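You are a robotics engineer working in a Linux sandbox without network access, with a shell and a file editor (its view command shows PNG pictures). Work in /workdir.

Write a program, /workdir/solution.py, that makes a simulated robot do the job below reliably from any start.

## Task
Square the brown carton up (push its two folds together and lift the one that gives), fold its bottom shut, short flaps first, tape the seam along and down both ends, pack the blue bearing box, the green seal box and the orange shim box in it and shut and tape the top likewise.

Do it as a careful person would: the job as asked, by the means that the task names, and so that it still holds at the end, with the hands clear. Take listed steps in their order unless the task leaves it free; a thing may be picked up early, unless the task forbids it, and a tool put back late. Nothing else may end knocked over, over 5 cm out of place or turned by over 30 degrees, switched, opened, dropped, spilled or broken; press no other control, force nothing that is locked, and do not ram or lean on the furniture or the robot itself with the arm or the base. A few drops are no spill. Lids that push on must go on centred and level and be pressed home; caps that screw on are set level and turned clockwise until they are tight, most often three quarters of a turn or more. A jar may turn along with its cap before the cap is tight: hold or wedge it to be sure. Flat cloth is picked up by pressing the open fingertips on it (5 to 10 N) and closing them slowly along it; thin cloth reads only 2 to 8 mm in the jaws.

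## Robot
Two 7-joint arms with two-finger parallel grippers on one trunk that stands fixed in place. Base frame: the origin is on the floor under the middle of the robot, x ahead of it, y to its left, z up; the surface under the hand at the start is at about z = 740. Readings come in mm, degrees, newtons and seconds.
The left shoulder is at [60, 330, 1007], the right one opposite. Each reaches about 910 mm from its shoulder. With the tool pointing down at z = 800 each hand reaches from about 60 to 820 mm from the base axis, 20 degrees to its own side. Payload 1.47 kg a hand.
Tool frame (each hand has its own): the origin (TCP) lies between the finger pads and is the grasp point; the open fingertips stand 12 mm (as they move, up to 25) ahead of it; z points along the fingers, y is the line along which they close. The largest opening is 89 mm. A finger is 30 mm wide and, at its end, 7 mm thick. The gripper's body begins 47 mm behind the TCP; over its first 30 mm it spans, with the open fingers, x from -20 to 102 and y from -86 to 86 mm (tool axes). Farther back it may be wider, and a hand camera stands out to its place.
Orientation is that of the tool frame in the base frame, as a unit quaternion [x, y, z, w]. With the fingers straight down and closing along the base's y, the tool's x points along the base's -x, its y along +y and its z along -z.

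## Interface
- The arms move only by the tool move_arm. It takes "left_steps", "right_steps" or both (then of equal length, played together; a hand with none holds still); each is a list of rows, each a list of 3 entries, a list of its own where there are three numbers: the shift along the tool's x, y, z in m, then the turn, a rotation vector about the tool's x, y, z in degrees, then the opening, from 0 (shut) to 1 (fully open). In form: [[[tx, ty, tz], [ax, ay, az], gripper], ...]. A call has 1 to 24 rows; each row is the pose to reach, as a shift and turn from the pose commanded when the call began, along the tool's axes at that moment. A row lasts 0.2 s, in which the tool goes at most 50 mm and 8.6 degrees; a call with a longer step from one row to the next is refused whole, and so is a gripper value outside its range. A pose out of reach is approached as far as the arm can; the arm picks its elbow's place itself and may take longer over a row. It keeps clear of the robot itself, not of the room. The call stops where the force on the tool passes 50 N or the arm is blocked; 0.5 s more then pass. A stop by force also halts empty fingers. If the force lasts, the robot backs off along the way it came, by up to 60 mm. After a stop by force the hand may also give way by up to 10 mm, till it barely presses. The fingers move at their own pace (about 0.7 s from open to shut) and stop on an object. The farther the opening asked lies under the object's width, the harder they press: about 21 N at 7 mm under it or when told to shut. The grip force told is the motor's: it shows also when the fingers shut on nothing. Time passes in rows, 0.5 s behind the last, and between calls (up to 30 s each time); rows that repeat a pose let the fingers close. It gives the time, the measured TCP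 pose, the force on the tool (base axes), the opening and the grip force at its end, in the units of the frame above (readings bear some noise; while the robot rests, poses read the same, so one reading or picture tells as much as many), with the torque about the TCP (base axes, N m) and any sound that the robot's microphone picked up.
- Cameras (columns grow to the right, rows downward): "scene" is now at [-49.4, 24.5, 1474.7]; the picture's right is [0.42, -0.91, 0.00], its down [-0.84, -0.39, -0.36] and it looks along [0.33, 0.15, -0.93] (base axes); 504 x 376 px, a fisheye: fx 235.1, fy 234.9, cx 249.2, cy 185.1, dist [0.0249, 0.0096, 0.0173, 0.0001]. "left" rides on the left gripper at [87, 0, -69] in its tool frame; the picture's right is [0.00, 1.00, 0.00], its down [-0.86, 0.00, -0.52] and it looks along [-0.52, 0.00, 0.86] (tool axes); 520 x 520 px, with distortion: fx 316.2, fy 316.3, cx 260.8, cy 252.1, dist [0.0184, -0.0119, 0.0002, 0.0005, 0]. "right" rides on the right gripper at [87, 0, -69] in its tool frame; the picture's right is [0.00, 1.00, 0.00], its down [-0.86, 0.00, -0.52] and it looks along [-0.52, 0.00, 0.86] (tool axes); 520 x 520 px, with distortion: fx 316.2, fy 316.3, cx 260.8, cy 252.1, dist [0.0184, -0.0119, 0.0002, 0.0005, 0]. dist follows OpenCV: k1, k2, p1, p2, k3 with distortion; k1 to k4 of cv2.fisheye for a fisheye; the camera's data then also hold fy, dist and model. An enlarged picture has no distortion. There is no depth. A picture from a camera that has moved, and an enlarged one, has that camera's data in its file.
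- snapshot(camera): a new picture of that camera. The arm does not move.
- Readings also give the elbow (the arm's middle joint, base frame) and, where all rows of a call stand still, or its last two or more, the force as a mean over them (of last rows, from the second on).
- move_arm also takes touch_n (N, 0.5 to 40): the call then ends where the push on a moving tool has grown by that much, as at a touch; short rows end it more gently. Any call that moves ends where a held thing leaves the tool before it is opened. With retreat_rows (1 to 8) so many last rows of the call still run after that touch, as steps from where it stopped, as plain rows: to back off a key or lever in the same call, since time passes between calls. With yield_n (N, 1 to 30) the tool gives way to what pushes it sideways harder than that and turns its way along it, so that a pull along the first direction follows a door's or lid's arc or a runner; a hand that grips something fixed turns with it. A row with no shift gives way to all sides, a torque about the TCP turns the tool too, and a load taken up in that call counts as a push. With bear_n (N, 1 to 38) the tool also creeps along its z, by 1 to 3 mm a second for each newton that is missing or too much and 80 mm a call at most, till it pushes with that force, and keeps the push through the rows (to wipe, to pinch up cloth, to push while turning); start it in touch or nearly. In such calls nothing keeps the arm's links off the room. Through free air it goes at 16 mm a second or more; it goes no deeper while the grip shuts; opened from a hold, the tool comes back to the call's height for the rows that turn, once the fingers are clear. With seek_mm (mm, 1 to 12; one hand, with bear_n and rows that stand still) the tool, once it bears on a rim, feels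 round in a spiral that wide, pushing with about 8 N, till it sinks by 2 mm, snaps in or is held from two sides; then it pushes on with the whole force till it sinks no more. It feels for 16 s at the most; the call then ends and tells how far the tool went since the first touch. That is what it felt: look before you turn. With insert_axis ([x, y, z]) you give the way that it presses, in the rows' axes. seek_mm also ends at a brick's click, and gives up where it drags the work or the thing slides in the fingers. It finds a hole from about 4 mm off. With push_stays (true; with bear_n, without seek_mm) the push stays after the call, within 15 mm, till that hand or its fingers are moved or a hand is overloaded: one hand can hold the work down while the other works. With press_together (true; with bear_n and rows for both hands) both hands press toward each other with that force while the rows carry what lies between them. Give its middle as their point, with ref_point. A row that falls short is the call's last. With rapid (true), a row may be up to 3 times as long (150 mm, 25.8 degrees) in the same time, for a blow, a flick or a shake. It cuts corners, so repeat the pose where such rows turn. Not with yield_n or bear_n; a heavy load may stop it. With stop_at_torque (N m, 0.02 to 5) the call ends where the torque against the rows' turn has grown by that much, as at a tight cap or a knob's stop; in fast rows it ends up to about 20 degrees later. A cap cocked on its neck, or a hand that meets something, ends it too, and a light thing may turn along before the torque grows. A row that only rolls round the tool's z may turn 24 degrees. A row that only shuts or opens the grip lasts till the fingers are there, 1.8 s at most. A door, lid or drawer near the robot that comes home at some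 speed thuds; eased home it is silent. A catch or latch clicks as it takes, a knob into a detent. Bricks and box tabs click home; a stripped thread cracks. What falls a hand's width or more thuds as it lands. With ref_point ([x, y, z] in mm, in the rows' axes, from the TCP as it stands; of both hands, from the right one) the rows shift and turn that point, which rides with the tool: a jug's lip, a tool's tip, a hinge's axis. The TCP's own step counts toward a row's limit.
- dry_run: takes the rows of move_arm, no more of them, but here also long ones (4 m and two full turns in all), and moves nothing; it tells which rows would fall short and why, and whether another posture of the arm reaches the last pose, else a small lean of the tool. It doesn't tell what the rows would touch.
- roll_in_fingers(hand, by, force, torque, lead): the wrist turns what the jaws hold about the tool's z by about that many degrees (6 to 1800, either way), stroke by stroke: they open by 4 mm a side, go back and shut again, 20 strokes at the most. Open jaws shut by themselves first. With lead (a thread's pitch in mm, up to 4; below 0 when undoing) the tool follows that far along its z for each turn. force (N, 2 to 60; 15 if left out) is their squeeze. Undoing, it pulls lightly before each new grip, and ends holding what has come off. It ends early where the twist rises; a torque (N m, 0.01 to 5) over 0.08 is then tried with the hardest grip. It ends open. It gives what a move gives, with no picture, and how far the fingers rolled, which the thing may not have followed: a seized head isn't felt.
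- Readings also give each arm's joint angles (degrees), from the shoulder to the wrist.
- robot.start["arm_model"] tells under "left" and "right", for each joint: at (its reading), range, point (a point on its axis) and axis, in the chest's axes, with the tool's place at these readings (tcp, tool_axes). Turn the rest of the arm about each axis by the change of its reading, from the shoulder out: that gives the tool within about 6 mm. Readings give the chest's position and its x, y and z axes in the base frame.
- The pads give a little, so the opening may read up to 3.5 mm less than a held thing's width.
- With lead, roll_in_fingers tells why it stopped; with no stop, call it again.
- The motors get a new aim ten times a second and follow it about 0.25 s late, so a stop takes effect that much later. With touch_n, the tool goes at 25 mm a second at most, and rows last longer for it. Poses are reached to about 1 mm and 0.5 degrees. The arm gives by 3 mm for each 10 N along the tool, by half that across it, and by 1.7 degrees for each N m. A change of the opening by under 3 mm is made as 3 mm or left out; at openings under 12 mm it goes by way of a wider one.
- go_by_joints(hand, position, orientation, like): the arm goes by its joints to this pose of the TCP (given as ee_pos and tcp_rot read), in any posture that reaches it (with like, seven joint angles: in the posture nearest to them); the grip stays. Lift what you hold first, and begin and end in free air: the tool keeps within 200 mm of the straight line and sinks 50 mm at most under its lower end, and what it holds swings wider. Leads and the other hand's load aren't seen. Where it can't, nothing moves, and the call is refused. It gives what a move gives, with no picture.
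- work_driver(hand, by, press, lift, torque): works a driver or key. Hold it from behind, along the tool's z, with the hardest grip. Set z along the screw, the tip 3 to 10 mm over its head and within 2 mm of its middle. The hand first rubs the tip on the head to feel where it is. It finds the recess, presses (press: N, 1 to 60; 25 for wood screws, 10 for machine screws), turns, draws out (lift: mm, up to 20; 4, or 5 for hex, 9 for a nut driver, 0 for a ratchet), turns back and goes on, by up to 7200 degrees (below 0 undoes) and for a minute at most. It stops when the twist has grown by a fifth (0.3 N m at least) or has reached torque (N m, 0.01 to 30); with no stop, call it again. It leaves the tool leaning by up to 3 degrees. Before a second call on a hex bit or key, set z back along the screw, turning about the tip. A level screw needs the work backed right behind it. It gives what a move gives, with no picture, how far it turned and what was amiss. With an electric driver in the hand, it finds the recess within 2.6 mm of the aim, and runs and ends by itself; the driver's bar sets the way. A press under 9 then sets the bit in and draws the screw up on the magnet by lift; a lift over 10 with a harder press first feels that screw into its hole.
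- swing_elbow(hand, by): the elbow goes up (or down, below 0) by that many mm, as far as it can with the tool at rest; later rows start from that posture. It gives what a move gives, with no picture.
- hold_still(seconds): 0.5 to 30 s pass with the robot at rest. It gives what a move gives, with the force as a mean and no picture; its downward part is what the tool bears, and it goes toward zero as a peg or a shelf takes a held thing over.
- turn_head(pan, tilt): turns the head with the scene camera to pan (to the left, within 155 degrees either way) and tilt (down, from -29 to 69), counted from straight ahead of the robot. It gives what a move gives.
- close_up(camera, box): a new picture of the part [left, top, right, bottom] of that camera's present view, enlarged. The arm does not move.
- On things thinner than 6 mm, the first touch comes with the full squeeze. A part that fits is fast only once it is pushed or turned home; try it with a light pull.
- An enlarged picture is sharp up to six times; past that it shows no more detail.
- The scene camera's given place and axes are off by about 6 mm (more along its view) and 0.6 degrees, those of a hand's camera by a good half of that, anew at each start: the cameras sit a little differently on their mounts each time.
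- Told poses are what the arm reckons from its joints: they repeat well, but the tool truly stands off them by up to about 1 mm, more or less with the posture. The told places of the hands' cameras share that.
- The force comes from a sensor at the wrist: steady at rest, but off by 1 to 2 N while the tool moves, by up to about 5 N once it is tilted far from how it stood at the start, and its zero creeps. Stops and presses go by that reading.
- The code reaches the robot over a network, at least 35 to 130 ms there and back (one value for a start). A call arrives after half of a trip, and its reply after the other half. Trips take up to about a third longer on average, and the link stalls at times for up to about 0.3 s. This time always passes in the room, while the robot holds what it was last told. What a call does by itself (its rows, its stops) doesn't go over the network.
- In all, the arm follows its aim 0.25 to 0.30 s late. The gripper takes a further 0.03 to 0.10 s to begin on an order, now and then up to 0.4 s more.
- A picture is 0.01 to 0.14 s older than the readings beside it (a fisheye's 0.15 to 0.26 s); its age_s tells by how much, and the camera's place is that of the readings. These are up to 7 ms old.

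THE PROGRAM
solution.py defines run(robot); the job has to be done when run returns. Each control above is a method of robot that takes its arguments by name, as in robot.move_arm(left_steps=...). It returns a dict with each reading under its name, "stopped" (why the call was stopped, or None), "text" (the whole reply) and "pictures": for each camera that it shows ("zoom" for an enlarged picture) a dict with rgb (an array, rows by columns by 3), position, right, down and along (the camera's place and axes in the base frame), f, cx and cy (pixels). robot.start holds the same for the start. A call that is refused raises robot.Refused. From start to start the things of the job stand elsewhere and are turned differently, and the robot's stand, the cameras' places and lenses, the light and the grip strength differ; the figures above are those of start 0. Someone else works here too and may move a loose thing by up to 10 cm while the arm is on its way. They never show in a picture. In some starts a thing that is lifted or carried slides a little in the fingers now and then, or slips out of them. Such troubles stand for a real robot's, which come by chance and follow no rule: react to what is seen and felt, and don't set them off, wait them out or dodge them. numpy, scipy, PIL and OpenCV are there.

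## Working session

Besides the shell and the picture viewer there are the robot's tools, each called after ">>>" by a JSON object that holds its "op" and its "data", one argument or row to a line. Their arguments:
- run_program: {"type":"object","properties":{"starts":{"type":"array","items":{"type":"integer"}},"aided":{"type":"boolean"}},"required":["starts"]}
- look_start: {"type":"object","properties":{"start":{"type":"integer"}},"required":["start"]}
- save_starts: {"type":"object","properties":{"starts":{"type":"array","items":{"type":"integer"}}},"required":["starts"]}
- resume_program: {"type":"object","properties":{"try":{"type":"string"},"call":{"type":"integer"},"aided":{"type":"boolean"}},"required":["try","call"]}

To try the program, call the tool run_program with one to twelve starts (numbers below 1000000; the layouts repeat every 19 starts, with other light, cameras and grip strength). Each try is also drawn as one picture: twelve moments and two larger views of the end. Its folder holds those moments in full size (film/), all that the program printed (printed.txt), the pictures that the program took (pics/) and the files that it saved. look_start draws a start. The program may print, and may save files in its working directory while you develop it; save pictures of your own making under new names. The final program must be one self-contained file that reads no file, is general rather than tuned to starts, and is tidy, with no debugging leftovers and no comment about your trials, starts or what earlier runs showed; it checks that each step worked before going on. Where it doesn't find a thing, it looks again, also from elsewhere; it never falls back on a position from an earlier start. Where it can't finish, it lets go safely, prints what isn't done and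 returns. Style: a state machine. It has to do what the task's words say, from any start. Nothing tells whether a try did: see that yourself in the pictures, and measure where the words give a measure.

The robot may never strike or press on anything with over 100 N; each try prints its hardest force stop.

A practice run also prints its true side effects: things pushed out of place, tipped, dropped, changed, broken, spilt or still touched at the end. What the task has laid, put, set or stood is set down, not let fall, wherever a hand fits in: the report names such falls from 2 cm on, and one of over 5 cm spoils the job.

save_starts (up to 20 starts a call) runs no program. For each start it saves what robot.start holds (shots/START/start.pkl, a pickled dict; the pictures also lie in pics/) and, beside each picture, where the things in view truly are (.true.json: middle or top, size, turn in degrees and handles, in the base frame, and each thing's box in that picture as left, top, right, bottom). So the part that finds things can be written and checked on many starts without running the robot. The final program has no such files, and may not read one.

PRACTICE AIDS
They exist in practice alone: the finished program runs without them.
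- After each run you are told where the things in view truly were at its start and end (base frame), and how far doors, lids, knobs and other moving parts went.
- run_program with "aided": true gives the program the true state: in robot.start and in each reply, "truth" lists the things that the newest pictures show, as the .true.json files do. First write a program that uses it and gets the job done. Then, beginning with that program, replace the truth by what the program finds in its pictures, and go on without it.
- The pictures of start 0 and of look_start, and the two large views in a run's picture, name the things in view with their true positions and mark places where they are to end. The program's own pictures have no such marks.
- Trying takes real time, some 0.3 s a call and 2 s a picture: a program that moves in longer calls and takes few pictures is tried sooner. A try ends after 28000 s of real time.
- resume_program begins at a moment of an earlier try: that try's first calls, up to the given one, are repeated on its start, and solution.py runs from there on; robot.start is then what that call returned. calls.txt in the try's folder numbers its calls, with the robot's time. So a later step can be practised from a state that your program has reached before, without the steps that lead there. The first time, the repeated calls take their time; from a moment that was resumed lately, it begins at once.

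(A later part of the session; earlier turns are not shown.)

View /tmp/t.png

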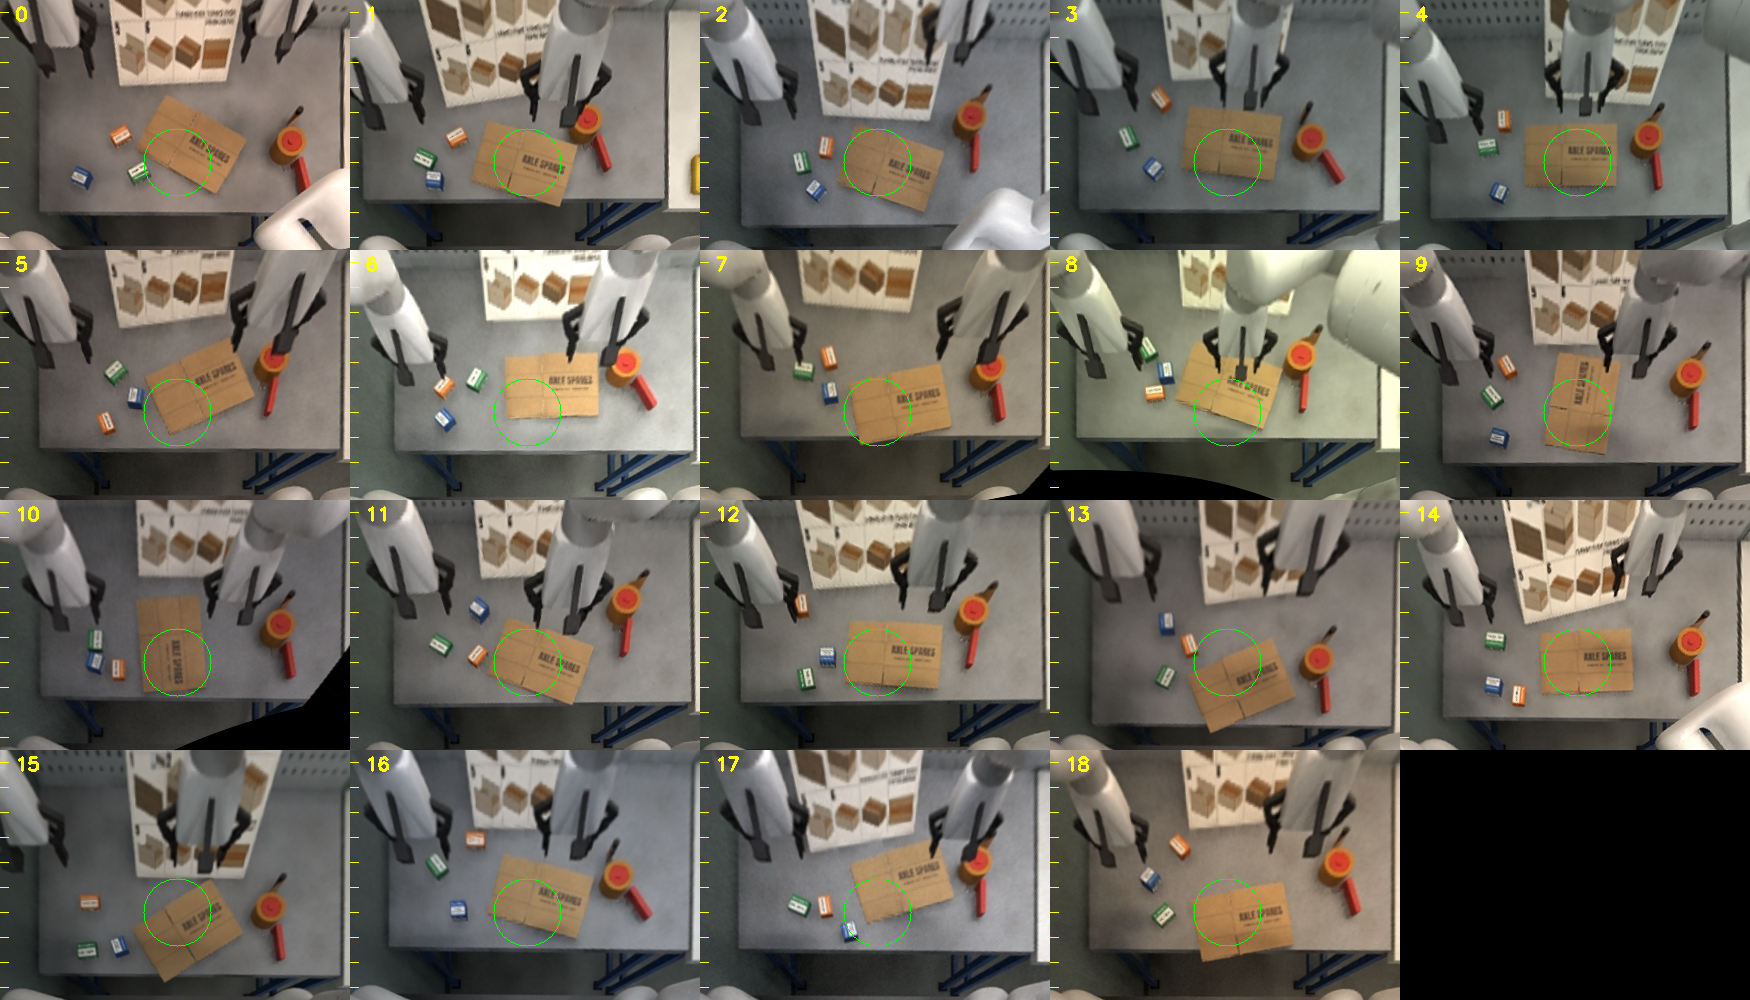

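```bash
cd /workdir; ls; ls dev runs; cat dev/mk.sh; wc -l dev/*.py
```

```text
__pycache__
dev
pics
runs
shots
solution.py
start0
dev:
cam.py
e1.py
e2.py
e3.py
film.py
fl.py
gun.py
kin.py
last.sh
lay.py
lib0.py
lib1.py
mk.sh
model.py
sq.py
t.py
tile.py

runs:
002_start0
003_start0
004_start14
005_start14
006_start14
007_start14
008_start14
009_start14
010_start14
011_start14
012_start14
013_start14
014_start14
015_start14
016_start14
017_start14
018_start14
019_start14
020_start14
021_start14
022_start14
023_start14
024_start14
025_start14
026_start14
027_start14
#!/bin/bash
cd /workdir/dev; cat "$@" > /workdir/solution.py; python3 -m py_compile /workdir/solution.py
   40 dev/cam.py
   19 dev/e1.py
    9 dev/e2.py
   36 dev/e3.py
   11 dev/film.py
   16 dev/fl.py
   55 dev/gun.py
   34 dev/kin.py
   11 dev/lay.py
  101 dev/lib0.py
   62 dev/lib1.py
    1 dev/model.py
   60 dev/sq.py
   10 dev/t.py
   16 dev/tile.py
  481 total
```

```bash
cd /workdir/dev; cat lib0.py kin.py cam.py lib1.py
```

```text
import numpy as np, json, time, math
import cv2
from PIL import Image
from scipy.spatial.transform import Rotation as Rot, Slerp
np.set_printoptions(precision=2, suppress=True, linewidth=160)
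def unit(v):
    v=np.asarray(v,float); return v/np.linalg.norm(v)
def frame(z, x=None, y=None):
    z=unit(z)
    if x is not None:
        x=np.asarray(x,float); x=unit(x-z*(x@z)); y=np.cross(z,x)
    else:
        y=np.asarray(y,float); y=unit(y-z*(y@z)); x=np.cross(y,z)
    return np.column_stack([x,y,z])
def rot(axis,deg):
    return Rot.from_rotvec(unit(axis)*np.radians(deg)).as_matrix()
def ang(Ra,Rb):
    return np.degrees(Rot.from_matrix(Ra.T@Rb).magnitude())
UP=np.array([0,0,1.]); DOWN=frame([0,0,-1],x=[-1,0,0])
class Bot:
    def __init__(s,robot):
        s.robot=robot; s.r=robot.start; s.P={}; s.R={}; s.G={}; s.n=0; s.quiet=False; s.holding=False
        for h in('left','right'):
            s.sync(h); s.G[h]=0 if s.r[h+'_gripper_force']>10 else min(1,s.r[h+'_width']/88.9)
    def meas(s,h):
        return np.array(s.r[h+'_ee_pos'],float), Rot.from_quat(s.r[h+'_tcp_rot']).as_matrix()
    def sync(s,h):
        s.P[h],s.R[h]=s.meas(h)
    def call(s,name,**k):
        r=getattr(s.robot,name)(**k); s.n+=1
        if 'left_ee_pos' in r: s.r=r
        s.last=r
        return r
    def joints(s,h,p,R,like=None):
        k=dict(hand=h,position=[float(v) for v in p],orientation=Rot.from_matrix(R).as_quat().tolist())
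        if like is not None: k['like']=[float(v) for v in like]
        r=s.call('go_by_joints',**k); s.P[h]=np.array(p,float); s.R[h]=R
        if r['stopped']: s.sync(h)
        s.rep('joints',[h]); return r
    def rep(s,tag,hs):
        r=s.r
        if s.quiet and not r['stopped']: return
        for h in hs:
            p,R=s.meas(h)
            print(f"[{s.n}] t={r['clock']} {tag} {h} p={p} e={np.round(p-s.P[h],1)} a={ang(R,s.R[h]):.1f} F={r[h+'_wrist_force']} w={r[h+'_width']}"+(f" M={r[h+'_moment']} gf={r[h+'_gripper_force']} q={np.round(r[h+'_joint angles']).astype(int).tolist()}" if tag=='joints' or tag.endswith('!') else '')+' '+(r['stopped'] or '').split(';')[0].replace('the force on the tool changed by as much as was asked','touch').replace('stopped in ',''))
    def move(s,tag='move',step=40,astep=7,hold=0,**kw):
        """left/right = list of (p,R,g) waypoints (None keeps)"""
        paths={h:kw.pop(h) for h in('left','right') if h in kw}
        cur={h:(s.P[h],s.R[h],s.G[h]) for h in paths}
        n=max(len(v) for v in paths.values())
        rows={h:[] for h in paths}
        for i in range(n):
            nxt={}
            for h,v in paths.items():
                w=v[min(i,len(v)-1)]
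                w=tuple(w)+(None,)*(3-len(w))
                nxt[h]=tuple(cur[h][j] if w[j] is None else (np.array(w[j],float) if j<2 else w[j]) for j in range(3))
            k=max(max(1,math.ceil(np.linalg.norm(nxt[h][0]-cur[h][0])/step),math.ceil(ang(cur[h][1],nxt[h][1])/astep)) for h in paths)
            for h in paths:
                rv=Rot.from_matrix(cur[h][1].T@nxt[h][1]).as_rotvec()
                for j in range(1,k+1):
                    t=j/k
                    rows[h].append((cur[h][0]*(1-t)+nxt[h][0]*t,cur[h][1]@Rot.from_rotvec(rv*t).as_matrix(),nxt[h][2]))
            cur=nxt
        for h in paths: rows[h]+= [rows[h][-1]]*hold
        N=len(rows[next(iter(rows))]); nc=math.ceil(N/24); per=math.ceil(N/nc); a=0
        while a<N:
            args={}
            for h in paths:
                args[h+'_steps']=[[(s.R[h].T@(p-s.P[h])/1000).tolist(),Rot.from_matrix(s.R[h].T@R).as_rotvec(degrees=True).tolist(),float(g)] for p,R,g in rows[h][a:a+per]]
            r=s.call('move_arm',**args,**kw)
            for h in paths:
                s.P[h],s.R[h],s.G[h]=rows[h][a:a+per][-1]
            s.rep(tag,list(paths))
            extra=[l for l in r['text'].split('\n') if not l.startswith(('left_','right_','chest','head','clock','left joints','right joints','hardest press','stops so far','stopped'))]
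            if extra: print('     ',' | '.join(extra)[:300])
            if r['stopped'] or 'bear_n' in kw or 'yield_n' in kw or 'out of reach' in r['text']:
                for h in paths: s.sync(h)
            if r['stopped'] and 'left the tool' in r['stopped'] and not s.holding:
                h=next(iter(paths))
                a+=max(1,int(np.argmin([sum(np.linalg.norm(rows[g][i][0]-s.P[g])+3*ang(rows[g][i][1],s.R[g]) for g in paths) for i in range(a,min(N,a+per))])))
                continue
            if r['stopped']: break
            a+=per
        return r
    def snap(s,cam,name=None,box=None):
        r=s.call('snapshot',camera=cam) if box is None else s.call('close_up',camera=cam,box=box)
        pic=r['pictures']['zoom' if box is not None else cam]
        if name: Image.fromarray(pic['rgb']).save(name+'.png')
        return pic
    def truth(s,r=None):
        r=r or s.last
        return {t['name'].replace('brown carton','c'):t for t in r.get('truth',[])}
CAMP=np.array([87,0,-69.]); CAMA=unit([-0.5175,0,0.8557])
def cam_pose(target,direction,dist,right):
    """tool pose whose hand camera looks at target along direction"""
    d=unit(direction); y=np.asarray(right,float); y=unit(y-d*(y@d))
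    C=np.column_stack([np.cross(y,d),y,d])
    Ct=np.column_stack([np.cross([0,1,0],CAMA),[0,1,0],CAMA])
    R=C@Ct.T
    return np.asarray(target,float)-d*dist-R@CAMP,R
class Kin:
    def __init__(s,start,h):
        m=start['arm_model'][h]
        C=np.array(start['chest axes'],float).T; c=np.array(start['chest position'],float)
        s.at=np.array(m['at'],float); s.lim=np.array(m['range'],float)
        s.pt=np.array(m['point'],float)@C.T+c; s.ax=np.array([unit(a) for a in m['axis']])@C.T
        s.p0=C@np.array(m['tcp'],float)+c; s.R0=Rot.from_matrix(C@np.array(m['tool_axes'],float).T).as_matrix()
        s.K=[np.array([[0,-a[2],a[1]],[a[2],0,-a[0]],[-a[1],a[0],0]]) for a in s.ax]
        s.K2=[k@k for k in s.K]
    def fk(s,q):
        R=np.eye(3); t=np.zeros(3); pts=np.zeros((7,3)); axs=np.zeros((7,3))
        for i,d in enumerate(np.radians(np.asarray(q)-s.at)):
            pts[i]=R@s.pt[i]+t; axs[i]=R@s.ax[i]
            Ri=np.eye(3)+math.sin(d)*s.K[i]+(1-math.cos(d))*s.K2[i]
            R=R@Ri; t=pts[i]-R@s.pt[i]
        return R@s.p0+t,R@s.R0,pts,axs
    def ik(s,p,R,q,pref=None,iters=60,gain=0.3):
        q=np.array(q,float)
        for it in range(iters):
            pc,Rc,pts,axs=s.fk(q)
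            e=np.r_[(p-pc)/200,Rot.from_matrix(R@Rc.T).as_rotvec()]
            J=np.vstack([np.cross(axs,pc-pts).T/200,axs.T])
            Ji=J.T@np.linalg.inv(J@J.T+1e-3*np.eye(6))
            dq=Ji@e
            if pref is not None and it<iters-8:
                dq+=(np.eye(7)-Ji@J)@np.radians(pref-q)*gain
            n=np.abs(dq).max()
            if n>0.4: dq*=0.4/n
            q=np.clip(q+np.degrees(dq),s.lim[:,0],s.lim[:,1])
            if n<2e-4: break
        pc,Rc,pts,axs=s.fk(q)
        return q,np.linalg.norm(p-pc)+3*ang(R,Rc)
    def margin(s,q):
        return np.minimum(q-s.lim[:,0],s.lim[:,1]-q).min()
def ray(pic,uv):
    uv=np.asarray(uv,float).reshape(-1,2)
    K=np.array([[pic['f'],0,pic['cx']],[0,pic.get('fy',pic['f']),pic['cy']],[0,0,1]])
    if pic.get('model')=='fisheye': n=cv2.fisheye.undistortPoints(uv[:,None],K,np.array(pic['dist'],float))[:,0]
    elif pic.get('model'): n=cv2.undistortPoints(uv[:,None],K,np.array(pic['dist'],float))[:,0]
    else: n=(uv-K[:2,2])/[K[0,0],K[1,1]]
    return n[:,:1]*np.array(pic['right'])+n[:,1:]*np.array(pic['down'])+np.array(pic['along'])
def on_plane(pic,uv,z):
    d=ray(pic,uv); o=np.array(pic['position'],float)
    return o+d*((z-o[2])/d[:,2:])
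def project(pic,P):
    P=np.asarray(P,float).reshape(-1,3)-np.array(pic['position'])
    c=P@np.column_stack([pic['right'],pic['down'],pic['along']])
    n=c[:,:2]/np.maximum(c[:,2:],1e-3)
    r=np.linalg.norm(n,axis=1,keepdims=True)+1e-9
    if pic.get('model')=='fisheye':
        k=pic['dist']; t=np.arctan(r); n=n/r*t*(1+k[0]*t**2+k[1]*t**4+k[2]*t**6+k[3]*t**8)
    elif pic.get('model'):
        k=pic['dist']; r2=np.minimum(r*r,2.5); x,y=n[:,:1],n[:,1:]
        n=n*(1+k[0]*r2+k[1]*r2*r2)+np.hstack([2*k[2]*x*y+k[3]*(r2+2*x*x),k[2]*(r2+2*y*y)+2*k[3]*x*y])
    return n*[pic['f'],pic.get('fy',pic['f'])]+[pic['cx'],pic['cy']]
def load_pic(path):
    p=json.load(open(path[:-4]+'.json')); p['rgb']=np.array(Image.open(path).convert('RGB')); return p
def topview(pic,z,x0=150,x1=1150,y0=-800,y1=800,s=2.0):
    xs=np.arange(x1,x0,-s); ys=np.arange(y1,y0,-s)
    X,Y=np.meshgrid(xs,ys,indexing='ij')
    uv=project(pic,np.c_[X.ravel(),Y.ravel(),np.full(X.size,z)]).astype(np.float32)
    return cv2.remap(pic['rgb'],uv[:,0].reshape(X.shape),uv[:,1].reshape(X.shape),cv2.INTER_LINEAR)
def gridview(pic,o,a,bb,ra,rb,s=0.5,name=None,step=20):
    A=np.arange(ra[0],ra[1],s); B=np.arange(rb[0],rb[1],s)
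    X,Y=np.meshgrid(A,B)
    uv=project(pic,o+X.reshape(-1,1)*a+Y.reshape(-1,1)*bb).astype(np.float32)
    im=cv2.remap(pic['rgb'],uv[:,0].reshape(X.shape),uv[:,1].reshape(X.shape),cv2.INTER_CUBIC)
    ov=im.copy()
    for x in range(-400,400,step):
        if ra[0]<=x<ra[1]: cv2.line(ov,(int((x-ra[0])/s),0),(int((x-ra[0])/s),2000),(0,255,255) if x else (255,0,0),1); cv2.putText(im,str(x),(int((x-ra[0])/s)-8,10),0,0.3,(255,255,0)); cv2.putText(ov,str(x),(int((x-ra[0])/s)-8,10),0,0.3,(255,255,0))
        if rb[0]<=x<rb[1]: cv2.line(ov,(0,int((x-rb[0])/s)),(2000,int((x-rb[0])/s)),(0,255,255) if x else (255,0,0),1); cv2.putText(im,str(x),(0,int((x-rb[0])/s)),0,0.3,(255,255,0)); cv2.putText(ov,str(x),(0,int((x-rb[0])/s)),0,0.3,(255,255,0))
    im=cv2.addWeighted(im,0.75,ov,0.25,0)
    if name: Image.fromarray(im).save(name+'.png')
    return im
TZ=740.
def hdir(deg): return np.array([math.cos(math.radians(deg)),math.sin(math.radians(deg)),0])
def natural(h,p,R):
    w=p-R[:,2]*200; sy=330 if h=='left' else -330
    a=math.degrees(math.atan2(w[1]-sy,w[0]-60))
    return np.array([-a if h=='left' else a,10,0,100,0,70,0.])
def posture(k,h,poses,q0=None,verbose=False):
    best=None
    p,R=poses[0]
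    for d3 in(0,-25,25,-55,55):
      for q5 in (0,-90,90):
        for q7 in(-120,0,120):
            q=natural(h,p,R); q[2]=d3; q[0]-=d3*0.7; q[4]=q5; q[6]=q7
            q,e=k.ik(p,R,q)
            if e>1: continue
            qs=[q]; m=k.margin(q)
            for pp,RR in poses[1:]:
                q2,e=k.ik(pp,RR,qs[-1]); qs.append(q2); m=min(m,k.margin(q2))
                if e>1: m=-99;break
            if m<0: continue
            el=min(k.fk(x)[2][3][2] for x in qs)
            wy=max(k.fk(x)[2][3][1] for x in qs) if h=='left' else 0
            cost=-min(m,15)*4-(el-1000)*0.15+max(0,wy-320)*3+abs(q[4])*0.2+abs(q[2])*0.3+(40 if q[5]<0 else 0)+(0 if q0 is None else np.abs(q-q0).max()*0.1)
            if best is None or cost<best[0]: best=(cost,q,m,el)
    if verbose: print('posture',best)
    return None if best is None else best[1]
class Dev(Bot):
    def __init__(s,robot):
        super().__init__(robot)
        import pickle
        s.K={h:Kin(robot.start if 'arm_model' in robot.start else MODEL,h) for h in('left','right')}
    def goto(s,h,p,R,then=()):
        q=posture(s.K[h],h,[(np.array(p,float),R)]+list(then),np.array(s.r[h+'_joint angles']))
        return s.joints(h,p,R,q)
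    def state(s,snap=False,tag=''):
        if snap: s.snap('scene')
        t=s.truth()
        now={(''.join(w[0] for w in n.split()[1:]) if 'wall' in n else n.split()[1][0]+n.split()[2][0].upper()):round(v['now']) for n,v in sorted(t.items()) if 'now' in v}
        c=t.get('c')
        if c: now['c']=([int(x) for x in c['centre']],c['yaw'],c['tilt'])
        old=getattr(s,'seen',{}); s.seen=dict(old)
        out=[]
            if k in('bw','rw'): continue
            if (v!=old.get(k) if k=='c' else abs(v-old.get(k,0))>=2): out.append(f'{k}={v}'); s.seen[k]=v
        print(' ',tag,' '.join(out))
        return t

    def look(s,h,target,direction,dist,right,half=43):
        p,R=cam_pose(target,direction,dist,right)
        s.move(**{h:[(s.P[h]+UP*max(0,960-s.P[h][2]),)]})
        s.goto(h,p+UP*100,R,[(p,R)])
        s.move(**{h:[(p,R)]})
        pic=s.snap(h); c=project(pic,target)[0]
        return s.snap(h,box=[int(c[0]-half),int(c[1]-half),int(c[0]+half),int(c[1]+half)])
def lean(d,deg): return d*math.sin(math.radians(deg))-UP*math.cos(math.radians(deg))
def sind(a): return math.sin(math.radians(a))
def cosd(a): return math.cos(math.radians(a))
TIP=24
def tip(t,R,g=None): return (t-R[:,2]*TIP,R,g)
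def tipz(g): return 24.3-54.4+math.sqrt(55**2-(g*44.45-8.2)**2)
def corner(c,R,g,side=-1): return (c-R[:,2]*tipz(g)-R[:,0]*15*side,R,g)
```

```bash
cd /workdir/dev; cat sq.py fl.py gun.py e2.py; cat model.py | head -c 1500
```

```text
def tipz(g): return 24.3-54.4+math.sqrt(55**2-(g*44.45-8.2)**2)
def corner(c,R,g,side=-1): return (c-R[:,2]*tipz(g)-R[:,0]*15*side,R,g)
def sqpose(c,u,th,al,sq,up=0,G=0.55):
    P=c+u*110+UP*3
    be=th-al
    A=P+220*(-u*cosd(al)+UP*sind(al)); B=P+150*(u*cosd(be)+UP*sind(be))
    ll=max(6,be-62); lr=max(6,al-55)
    RL=frame(lean(u,ll),x=-u); RR=frame(lean(-u,lr),x=u)
    k=np.interp(th,[20,70],[0,1]); w=u*cosd(be)+UP*sind(be)
    cl=A+(1-k)*(-UP*0.9)+k*(-u*3)+w*up; cr=B+k*(u*3-UP*6)
    return corner(cl+u*sq,RL,G),corner(cr-u*sq,RR,G)
def sqgo(b,c,u,seq,**k):
    ps=[sqpose(c,u,*s) for s in seq]
    return b.move(left=[p[0] for p in ps],right=[p[1] for p in ps],**k)
def say(b,*a):
    print(b.n,b.r['clock'],*a,b.r['left_wrist_force'],b.r['right_wrist_force'],end=''); b.state()
def square(b,c,u,top=134,hold=20):
    G=0.55
    l,r=sqpose(c,u,2,0,-8)
    b.goto('left',l[0]+UP*120,l[1],[l[:2],sqpose(c,u,135,50,0)[0][:2]])
    b.goto('right',r[0]+UP*120,r[1],[r[:2],sqpose(c,u,135,50,0)[1][:2]])
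    b.move(left=[(l[0]+UP*15,None,G)],right=[(r[0]+UP*15,None,G)])
    b.move(left=[l],right=[r],step=4)
    b.snap('scene')
    sqgo(b,c,u,[(2,0,11)],step=3,hold=2)
    sqgo(b,c,u,[(5,0,11),(8,0,11),(12,0,11),(16,0,11),(20,0,9)],step=5)
    sqgo(b,c,u,[(25,0,6),(30,0,4),(35,0,3),(40,0,2)],step=7); say(b,40)
    AL=lambda th:np.interp(th,[40,90,135],[0,25,53])
    sqgo(b,c,u,[(th,AL(th),2) for th in np.linspace(45,top,12)],step=12,astep=4,hold=3); say(b,top)
    b.call('hold_still',seconds=hold)
    for seq in([(128,44,2),(120,35,2),(112,25,2),(104,15,2)],[(98,8,2),(95,4,1)]):
        sqgo(b,c,u,seq,step=12,astep=4,hold=2); say(b,seq[-1])
    b.move(left=[(b.P['left']-u*8,)],step=2); say(b,'left off')
    b.move(left=[(b.P['left']-u*20+UP*20,)],right=[(b.P['right']+u*8+UP*10,),(b.P['right']+u*30+UP*20,)],step=4); say(b,'right off')
def clamp_pose(C,u,m,sq,lam=32,g=0.8):
    out=[]
    for d in(u,-u):
        R=frame(d*sind(lam)-m*cosd(lam),x=-d)
        out.append(corner(C-d*(113-sq),R,g,-1))
    return out
def both(b,ps,**k):
    return b.move(left=[p[0] for p in ps],right=[p[1] for p in ps],**k)
def joints(b):
    for h in('left','right'): print(' ',h,np.round(b.r[h+'_joint angles']),b.r[h+'_elbow'])
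def turn(b,C0,C1,u0,u1,ext,sgn=1,sq=4):
    """ext = how far the carton reaches below C before and after"""
    def pose(f,sq,dz=0):
        a0=math.atan2(u0[1],u0[0]); a1=math.atan2(u1[1],u1[0]); u=hdir(math.degrees(a0+(a1-a0)*f))
        v=np.cross(UP,u); r=90*f
        C=C0*(1-f)+C1*f; C[2]=TZ+ext[0]*cosd(r)+ext[1]*sind(r)+dz
        r=5+sgn*(r-45)
        return clamp_pose(C,u,UP*cosd(r)+v*sind(r),sq)
    path=[pose(f,sq,10) for f in np.linspace(0,1,13)]
    both(b,[pose(0,-30,50),pose(0,-25)]); say(b,'pre'); joints(b)
    both(b,[pose(0,-6)],step=10); both(b,[pose(0,sq)],step=2,hold=2); say(b,'clamped')
    both(b,path[:7],step=12); say(b,'half')
    both(b,path[7:],step=12); say(b,'turned'); joints(b)
    both(b,[pose(1,sq,0)],step=3,hold=1); say(b,'down')
    both(b,[pose(1,-4,0),pose(1,-10,0)],step=3); both(b,[pose(1,-35,0)],step=12); say(b,'free')
    b.snap('scene',box=[170,70,350,250])
def flap_pose(H,d,f,r,gap=0,g=0.3,lam=None):
    """fingertips on the outer face of a flap hinged at H that folds toward d"""
    lam=np.interp(f,[0,60,135,170],[25,18,8,0]) if lam is None else lam
    R=frame(lean(d,lam),x=-d)
    n=-d*cosd(f)+UP*sind(f); e=d*sind(f)+UP*cosd(f)
    mid=H+e*r+n*(1.5+gap+14*abs(n@R[:,0]))
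    return (mid-R[:,2]*tipz(g),R,g)
def on_face(c,n,R,g,gap=0):
    """fingertips touching the plane through c with normal n, their middle over c"""
    reach=13.5*abs(n@R[:,0])+(g*44.45+5)*abs(n@R[:,1])
    return (c+n*(gap+reach)-R[:,2]*tipz(g),R,g)
def long_pose(C,d,f,twist,gap=0,r=56):
    dd=rot(UP,twist)@d
    R=frame(lean(dd,22),x=-dd)
    n=-d*cosd(f)+UP*sind(f); e=d*sind(f)+UP*cosd(f)
    return on_face(C-d*76.5+e*r+n*1.5,n,R,0,gap)
GX=-47; PSI=25
GRIP_R=frame([sind(PSI),0,cosd(PSI)],x=[1,0,0]); GRIP_P=np.array([GX-141,19-52,0.])-GRIP_R[:,2]*5
def gun_axes(t,phi):
    a=-UP*cosd(phi)-t*sind(phi); l=t*cosd(phi)-UP*sind(phi)
    return np.column_stack([a,l,np.cross(a,l)])
def hand_for(c,A): return c+A@GRIP_P,A@GRIP_R
def gun_pose(c,t,phi): return hand_for(c,gun_axes(t,phi))
def roller(b):
    p,R=b.meas('right'); A=R@GRIP_R.T
    return p-A@GRIP_P,A
def gunstate(b,snap=False):
    if snap: b.snap('scene')
    t=b.truth().get('red tape gun'); p,R=roller(b)
    if not t: return
    c=R.T@(np.array(t['centre'])-p)+[141,52,0]; h=R.T@(np.array(t['handles'][0])-p)+[141,52,0]; d=c-h
    print('  gun off',np.round(c),'psi %.1f spin %.1f'%(math.degrees(math.atan2(d[2],d[0])),math.degrees(math.atan2(d[1],d[0]))+11.5),b.r['right_wrist_force'],b.r['right_moment'],b.r['right_width'])
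def pick_gun(b,O,a):
    l=np.cross(a,UP); A=np.column_stack([a,l,-UP]); G,R=hand_for(O+a*141+l*52,A)
    b.move(right=[(G+UP*200,frame(-UP,x=l))])
    b.move(right=[(G-R[:,2]*60,R,0.6)],hold=1)
    b.move(right=[(G,)],step=15,hold=1)
    b.move(right=[(G,None,0)],hold=3); b.holding=True
    W=G-R[:,2]*200
    path=[]
    for r in np.linspace(0,90,7)[1:]:
        Rr=rot(a,r)@R
        path.append((W+UP*(25 if r<20 else 30)+a*r+Rr[:,2]*200,Rr))
    b.move(right=path,step=48,astep=8)
    b.move(right=[(b.P['right']+UP*120,rot(-l,90)@b.R['right'])])
def hold_flaps(b,C,t,x=55,deep=6):
    R=frame(lean(-t,25),x=t); c=C+t*x
    b.move(left=[on_face(c,UP,R,0.75,90),on_face(c,UP,R,0.75,50)])
    b.move(left=[on_face(c,UP,R,0.75,30),on_face(c,UP,R,0.65,15),on_face(c,UP,R,0.55,3),on_face(c,UP,R,0.55,-deep)],step=4,hold=2)
def shift(b,C0,C1,u0,u1,sq=4):
    def pose(f,sq,dz=0):
        a0=math.atan2(u0[1],u0[0]); a1=math.atan2(u1[1],u1[0]); u=hdir(math.degrees(a0+(a1-a0)*f))
        return clamp_pose(C0*(1-f)+C1*f+UP*dz,u,UP,sq)
    both(b,[pose(0,-40,130),pose(0,-25)])
    both(b,[pose(0,-8)],step=10); both(b,[pose(0,sq)],step=2,hold=2); say(b,'clamped')
    both(b,[pose(f,sq,6) for f in np.linspace(0,1,7)]+[pose(1,sq)],step=12,hold=1); say(b,'shifted'); joints(b)
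    both(b,[pose(1,-4),pose(1,-10)],step=3); both(b,[pose(1,-35),pose(1,-35,110)],step=25); say(b,'free')
def regrip(b):
    global GRIP_P,GRIP_R
    b.snap('scene'); t=b.truth()['red tape gun']; p,R=roller(b)
    c=R.T@(np.array(t['centre'])-p); h=R.T@(np.array(t['handles'][0])-p); d=c-h
    Q=rot([0,1,0],math.degrees(math.atan2(d[2],d[0]))); piv=np.array([GX-141,-33,0.])
    GRIP_R=Q@GRIP_R; GRIP_P=piv+Q@(GRIP_P-piv)
    gunstate(b)
def taper(b,C,t):
    def go(*seq,**k):
        r=b.move(right=[gun_pose(C+t*x+UP*z,t,phi) for x,z,phi in seq],**k)
        c=roller(b)[0]-C; F=b.r['right_wrist_force']
        print(b.n,seq[-1],np.round([c@t,c[2]],1),np.round([F@t,F[2]],1),end=''); b.state()
        return 'heard: rip' in r['text']
    return go
def run(robot):
    b=Dev(robot); b.quiet=True; b.holding=True
    t=hdir(136); C=np.array([494,-41,914.]); s=np.cross(-UP,t)
    b.move(left=[(b.P['left']+UP*30,),(b.P['left']+[30,200,80],)])
    b.move(right=[gun_pose(C+t*160+UP*60,t,20),gun_pose(C+UP*70,t,0),gun_pose(np.array([490,-330,960]),hdir(180),0)]); joints(b)
    b.snap('scene',box=[215,115,325,225]); b.snap('right')
    p,R=cam_pose(C+t*113-UP*25,-t*0.8-UP*0.6,230,-s)
    b.goto('left',p+UP*60,R); b.move(left=[(p,R)],hold=2); joints(b)
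    b.snap('left',box=[130,120,390,380])
MODEL={'arm_model': {'left': {'at': [48.82, -13.93, -29.23, 113.22, -6.89, 79.09, -158.43], 'range': [[-175.0, 175.0], [-116.0, 118.0], [-175.0, 175.0], [-3.0, 181.0], [-175.0, 175.0], [-95.0, 178.0], [-175.0, 175.0]], 'point': [[60.0, 330.0, 0.0], [60.0, 330.0, 0.0], [13.5, 383.1, 284.4], [62.1, 366.5, 295.4], [391.7, 245.9, 306.1], [391.7, 245.9, 306.1], [462.4, 217.9, 209.0]], 'axis': [[0.0, 0.0, -1.0], [0.7526, 0.6585, 0.0], [0.1586, -0.1812, -0.9706], [0.3447, 0.9313, -0.1176], [-0.9128, 0.3618, 0.1895], [0.3685, 0.9296, 0.0002], [0.0001, -0.0002, 1.0]], 'slides': [False, False, False, False, False, False, False], 'tcp': [462.4, 217.9, 59.2], 'tool_axes': [[-1.0, 0.0008, 0.0001], [0.0008, 1.0, 0.0002], [-0.0001, 0.0002, -1.0]]}, 'right': {'at': [-50.56, 43.88, 81.75, 91.63, -43.7, 83.13, -145.41], 'range': [[-175.0, 175.0], [-116.0, 118.0], [-175.0, 175.0], [-3.0, 181.0], [-175.0, 175.0], [-95.0, 178.0], [-175.0, 175.0]], 'point': [[60.0, -330.0, 0.0], [60.0, -330.0, 0.0], [189.0, -486.8, 211.2], [232.6, -458.0, 206.0], [548.4, -305.2, 220.5], [548.4, -305.2, 220.5], [610.9, -262.1, 123.5]], 'axis': [[0.0, 0.0, 1.0], [0.7723, 0.6352, 0.0], [0.4403, -0.5353, 0.7208], [-0.3423, 0.6421, 0.686], [0.8172, 0.5637, -0.1199], [-0.5678, 0.8232, 0.0001], [-0.0003, -0.0001, -1.0]], 'slides': [False, False, False, False, False, False, False], 'tcp': [610.9, -262.1, -26.3], 'tool_axes': [[-1.0, -0.0001, 0.0003], [-0.0001, 1.0, -0.0001], [-0.0003, -0.0001, -1.0]]}}, 'chest axes': [[1.
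```

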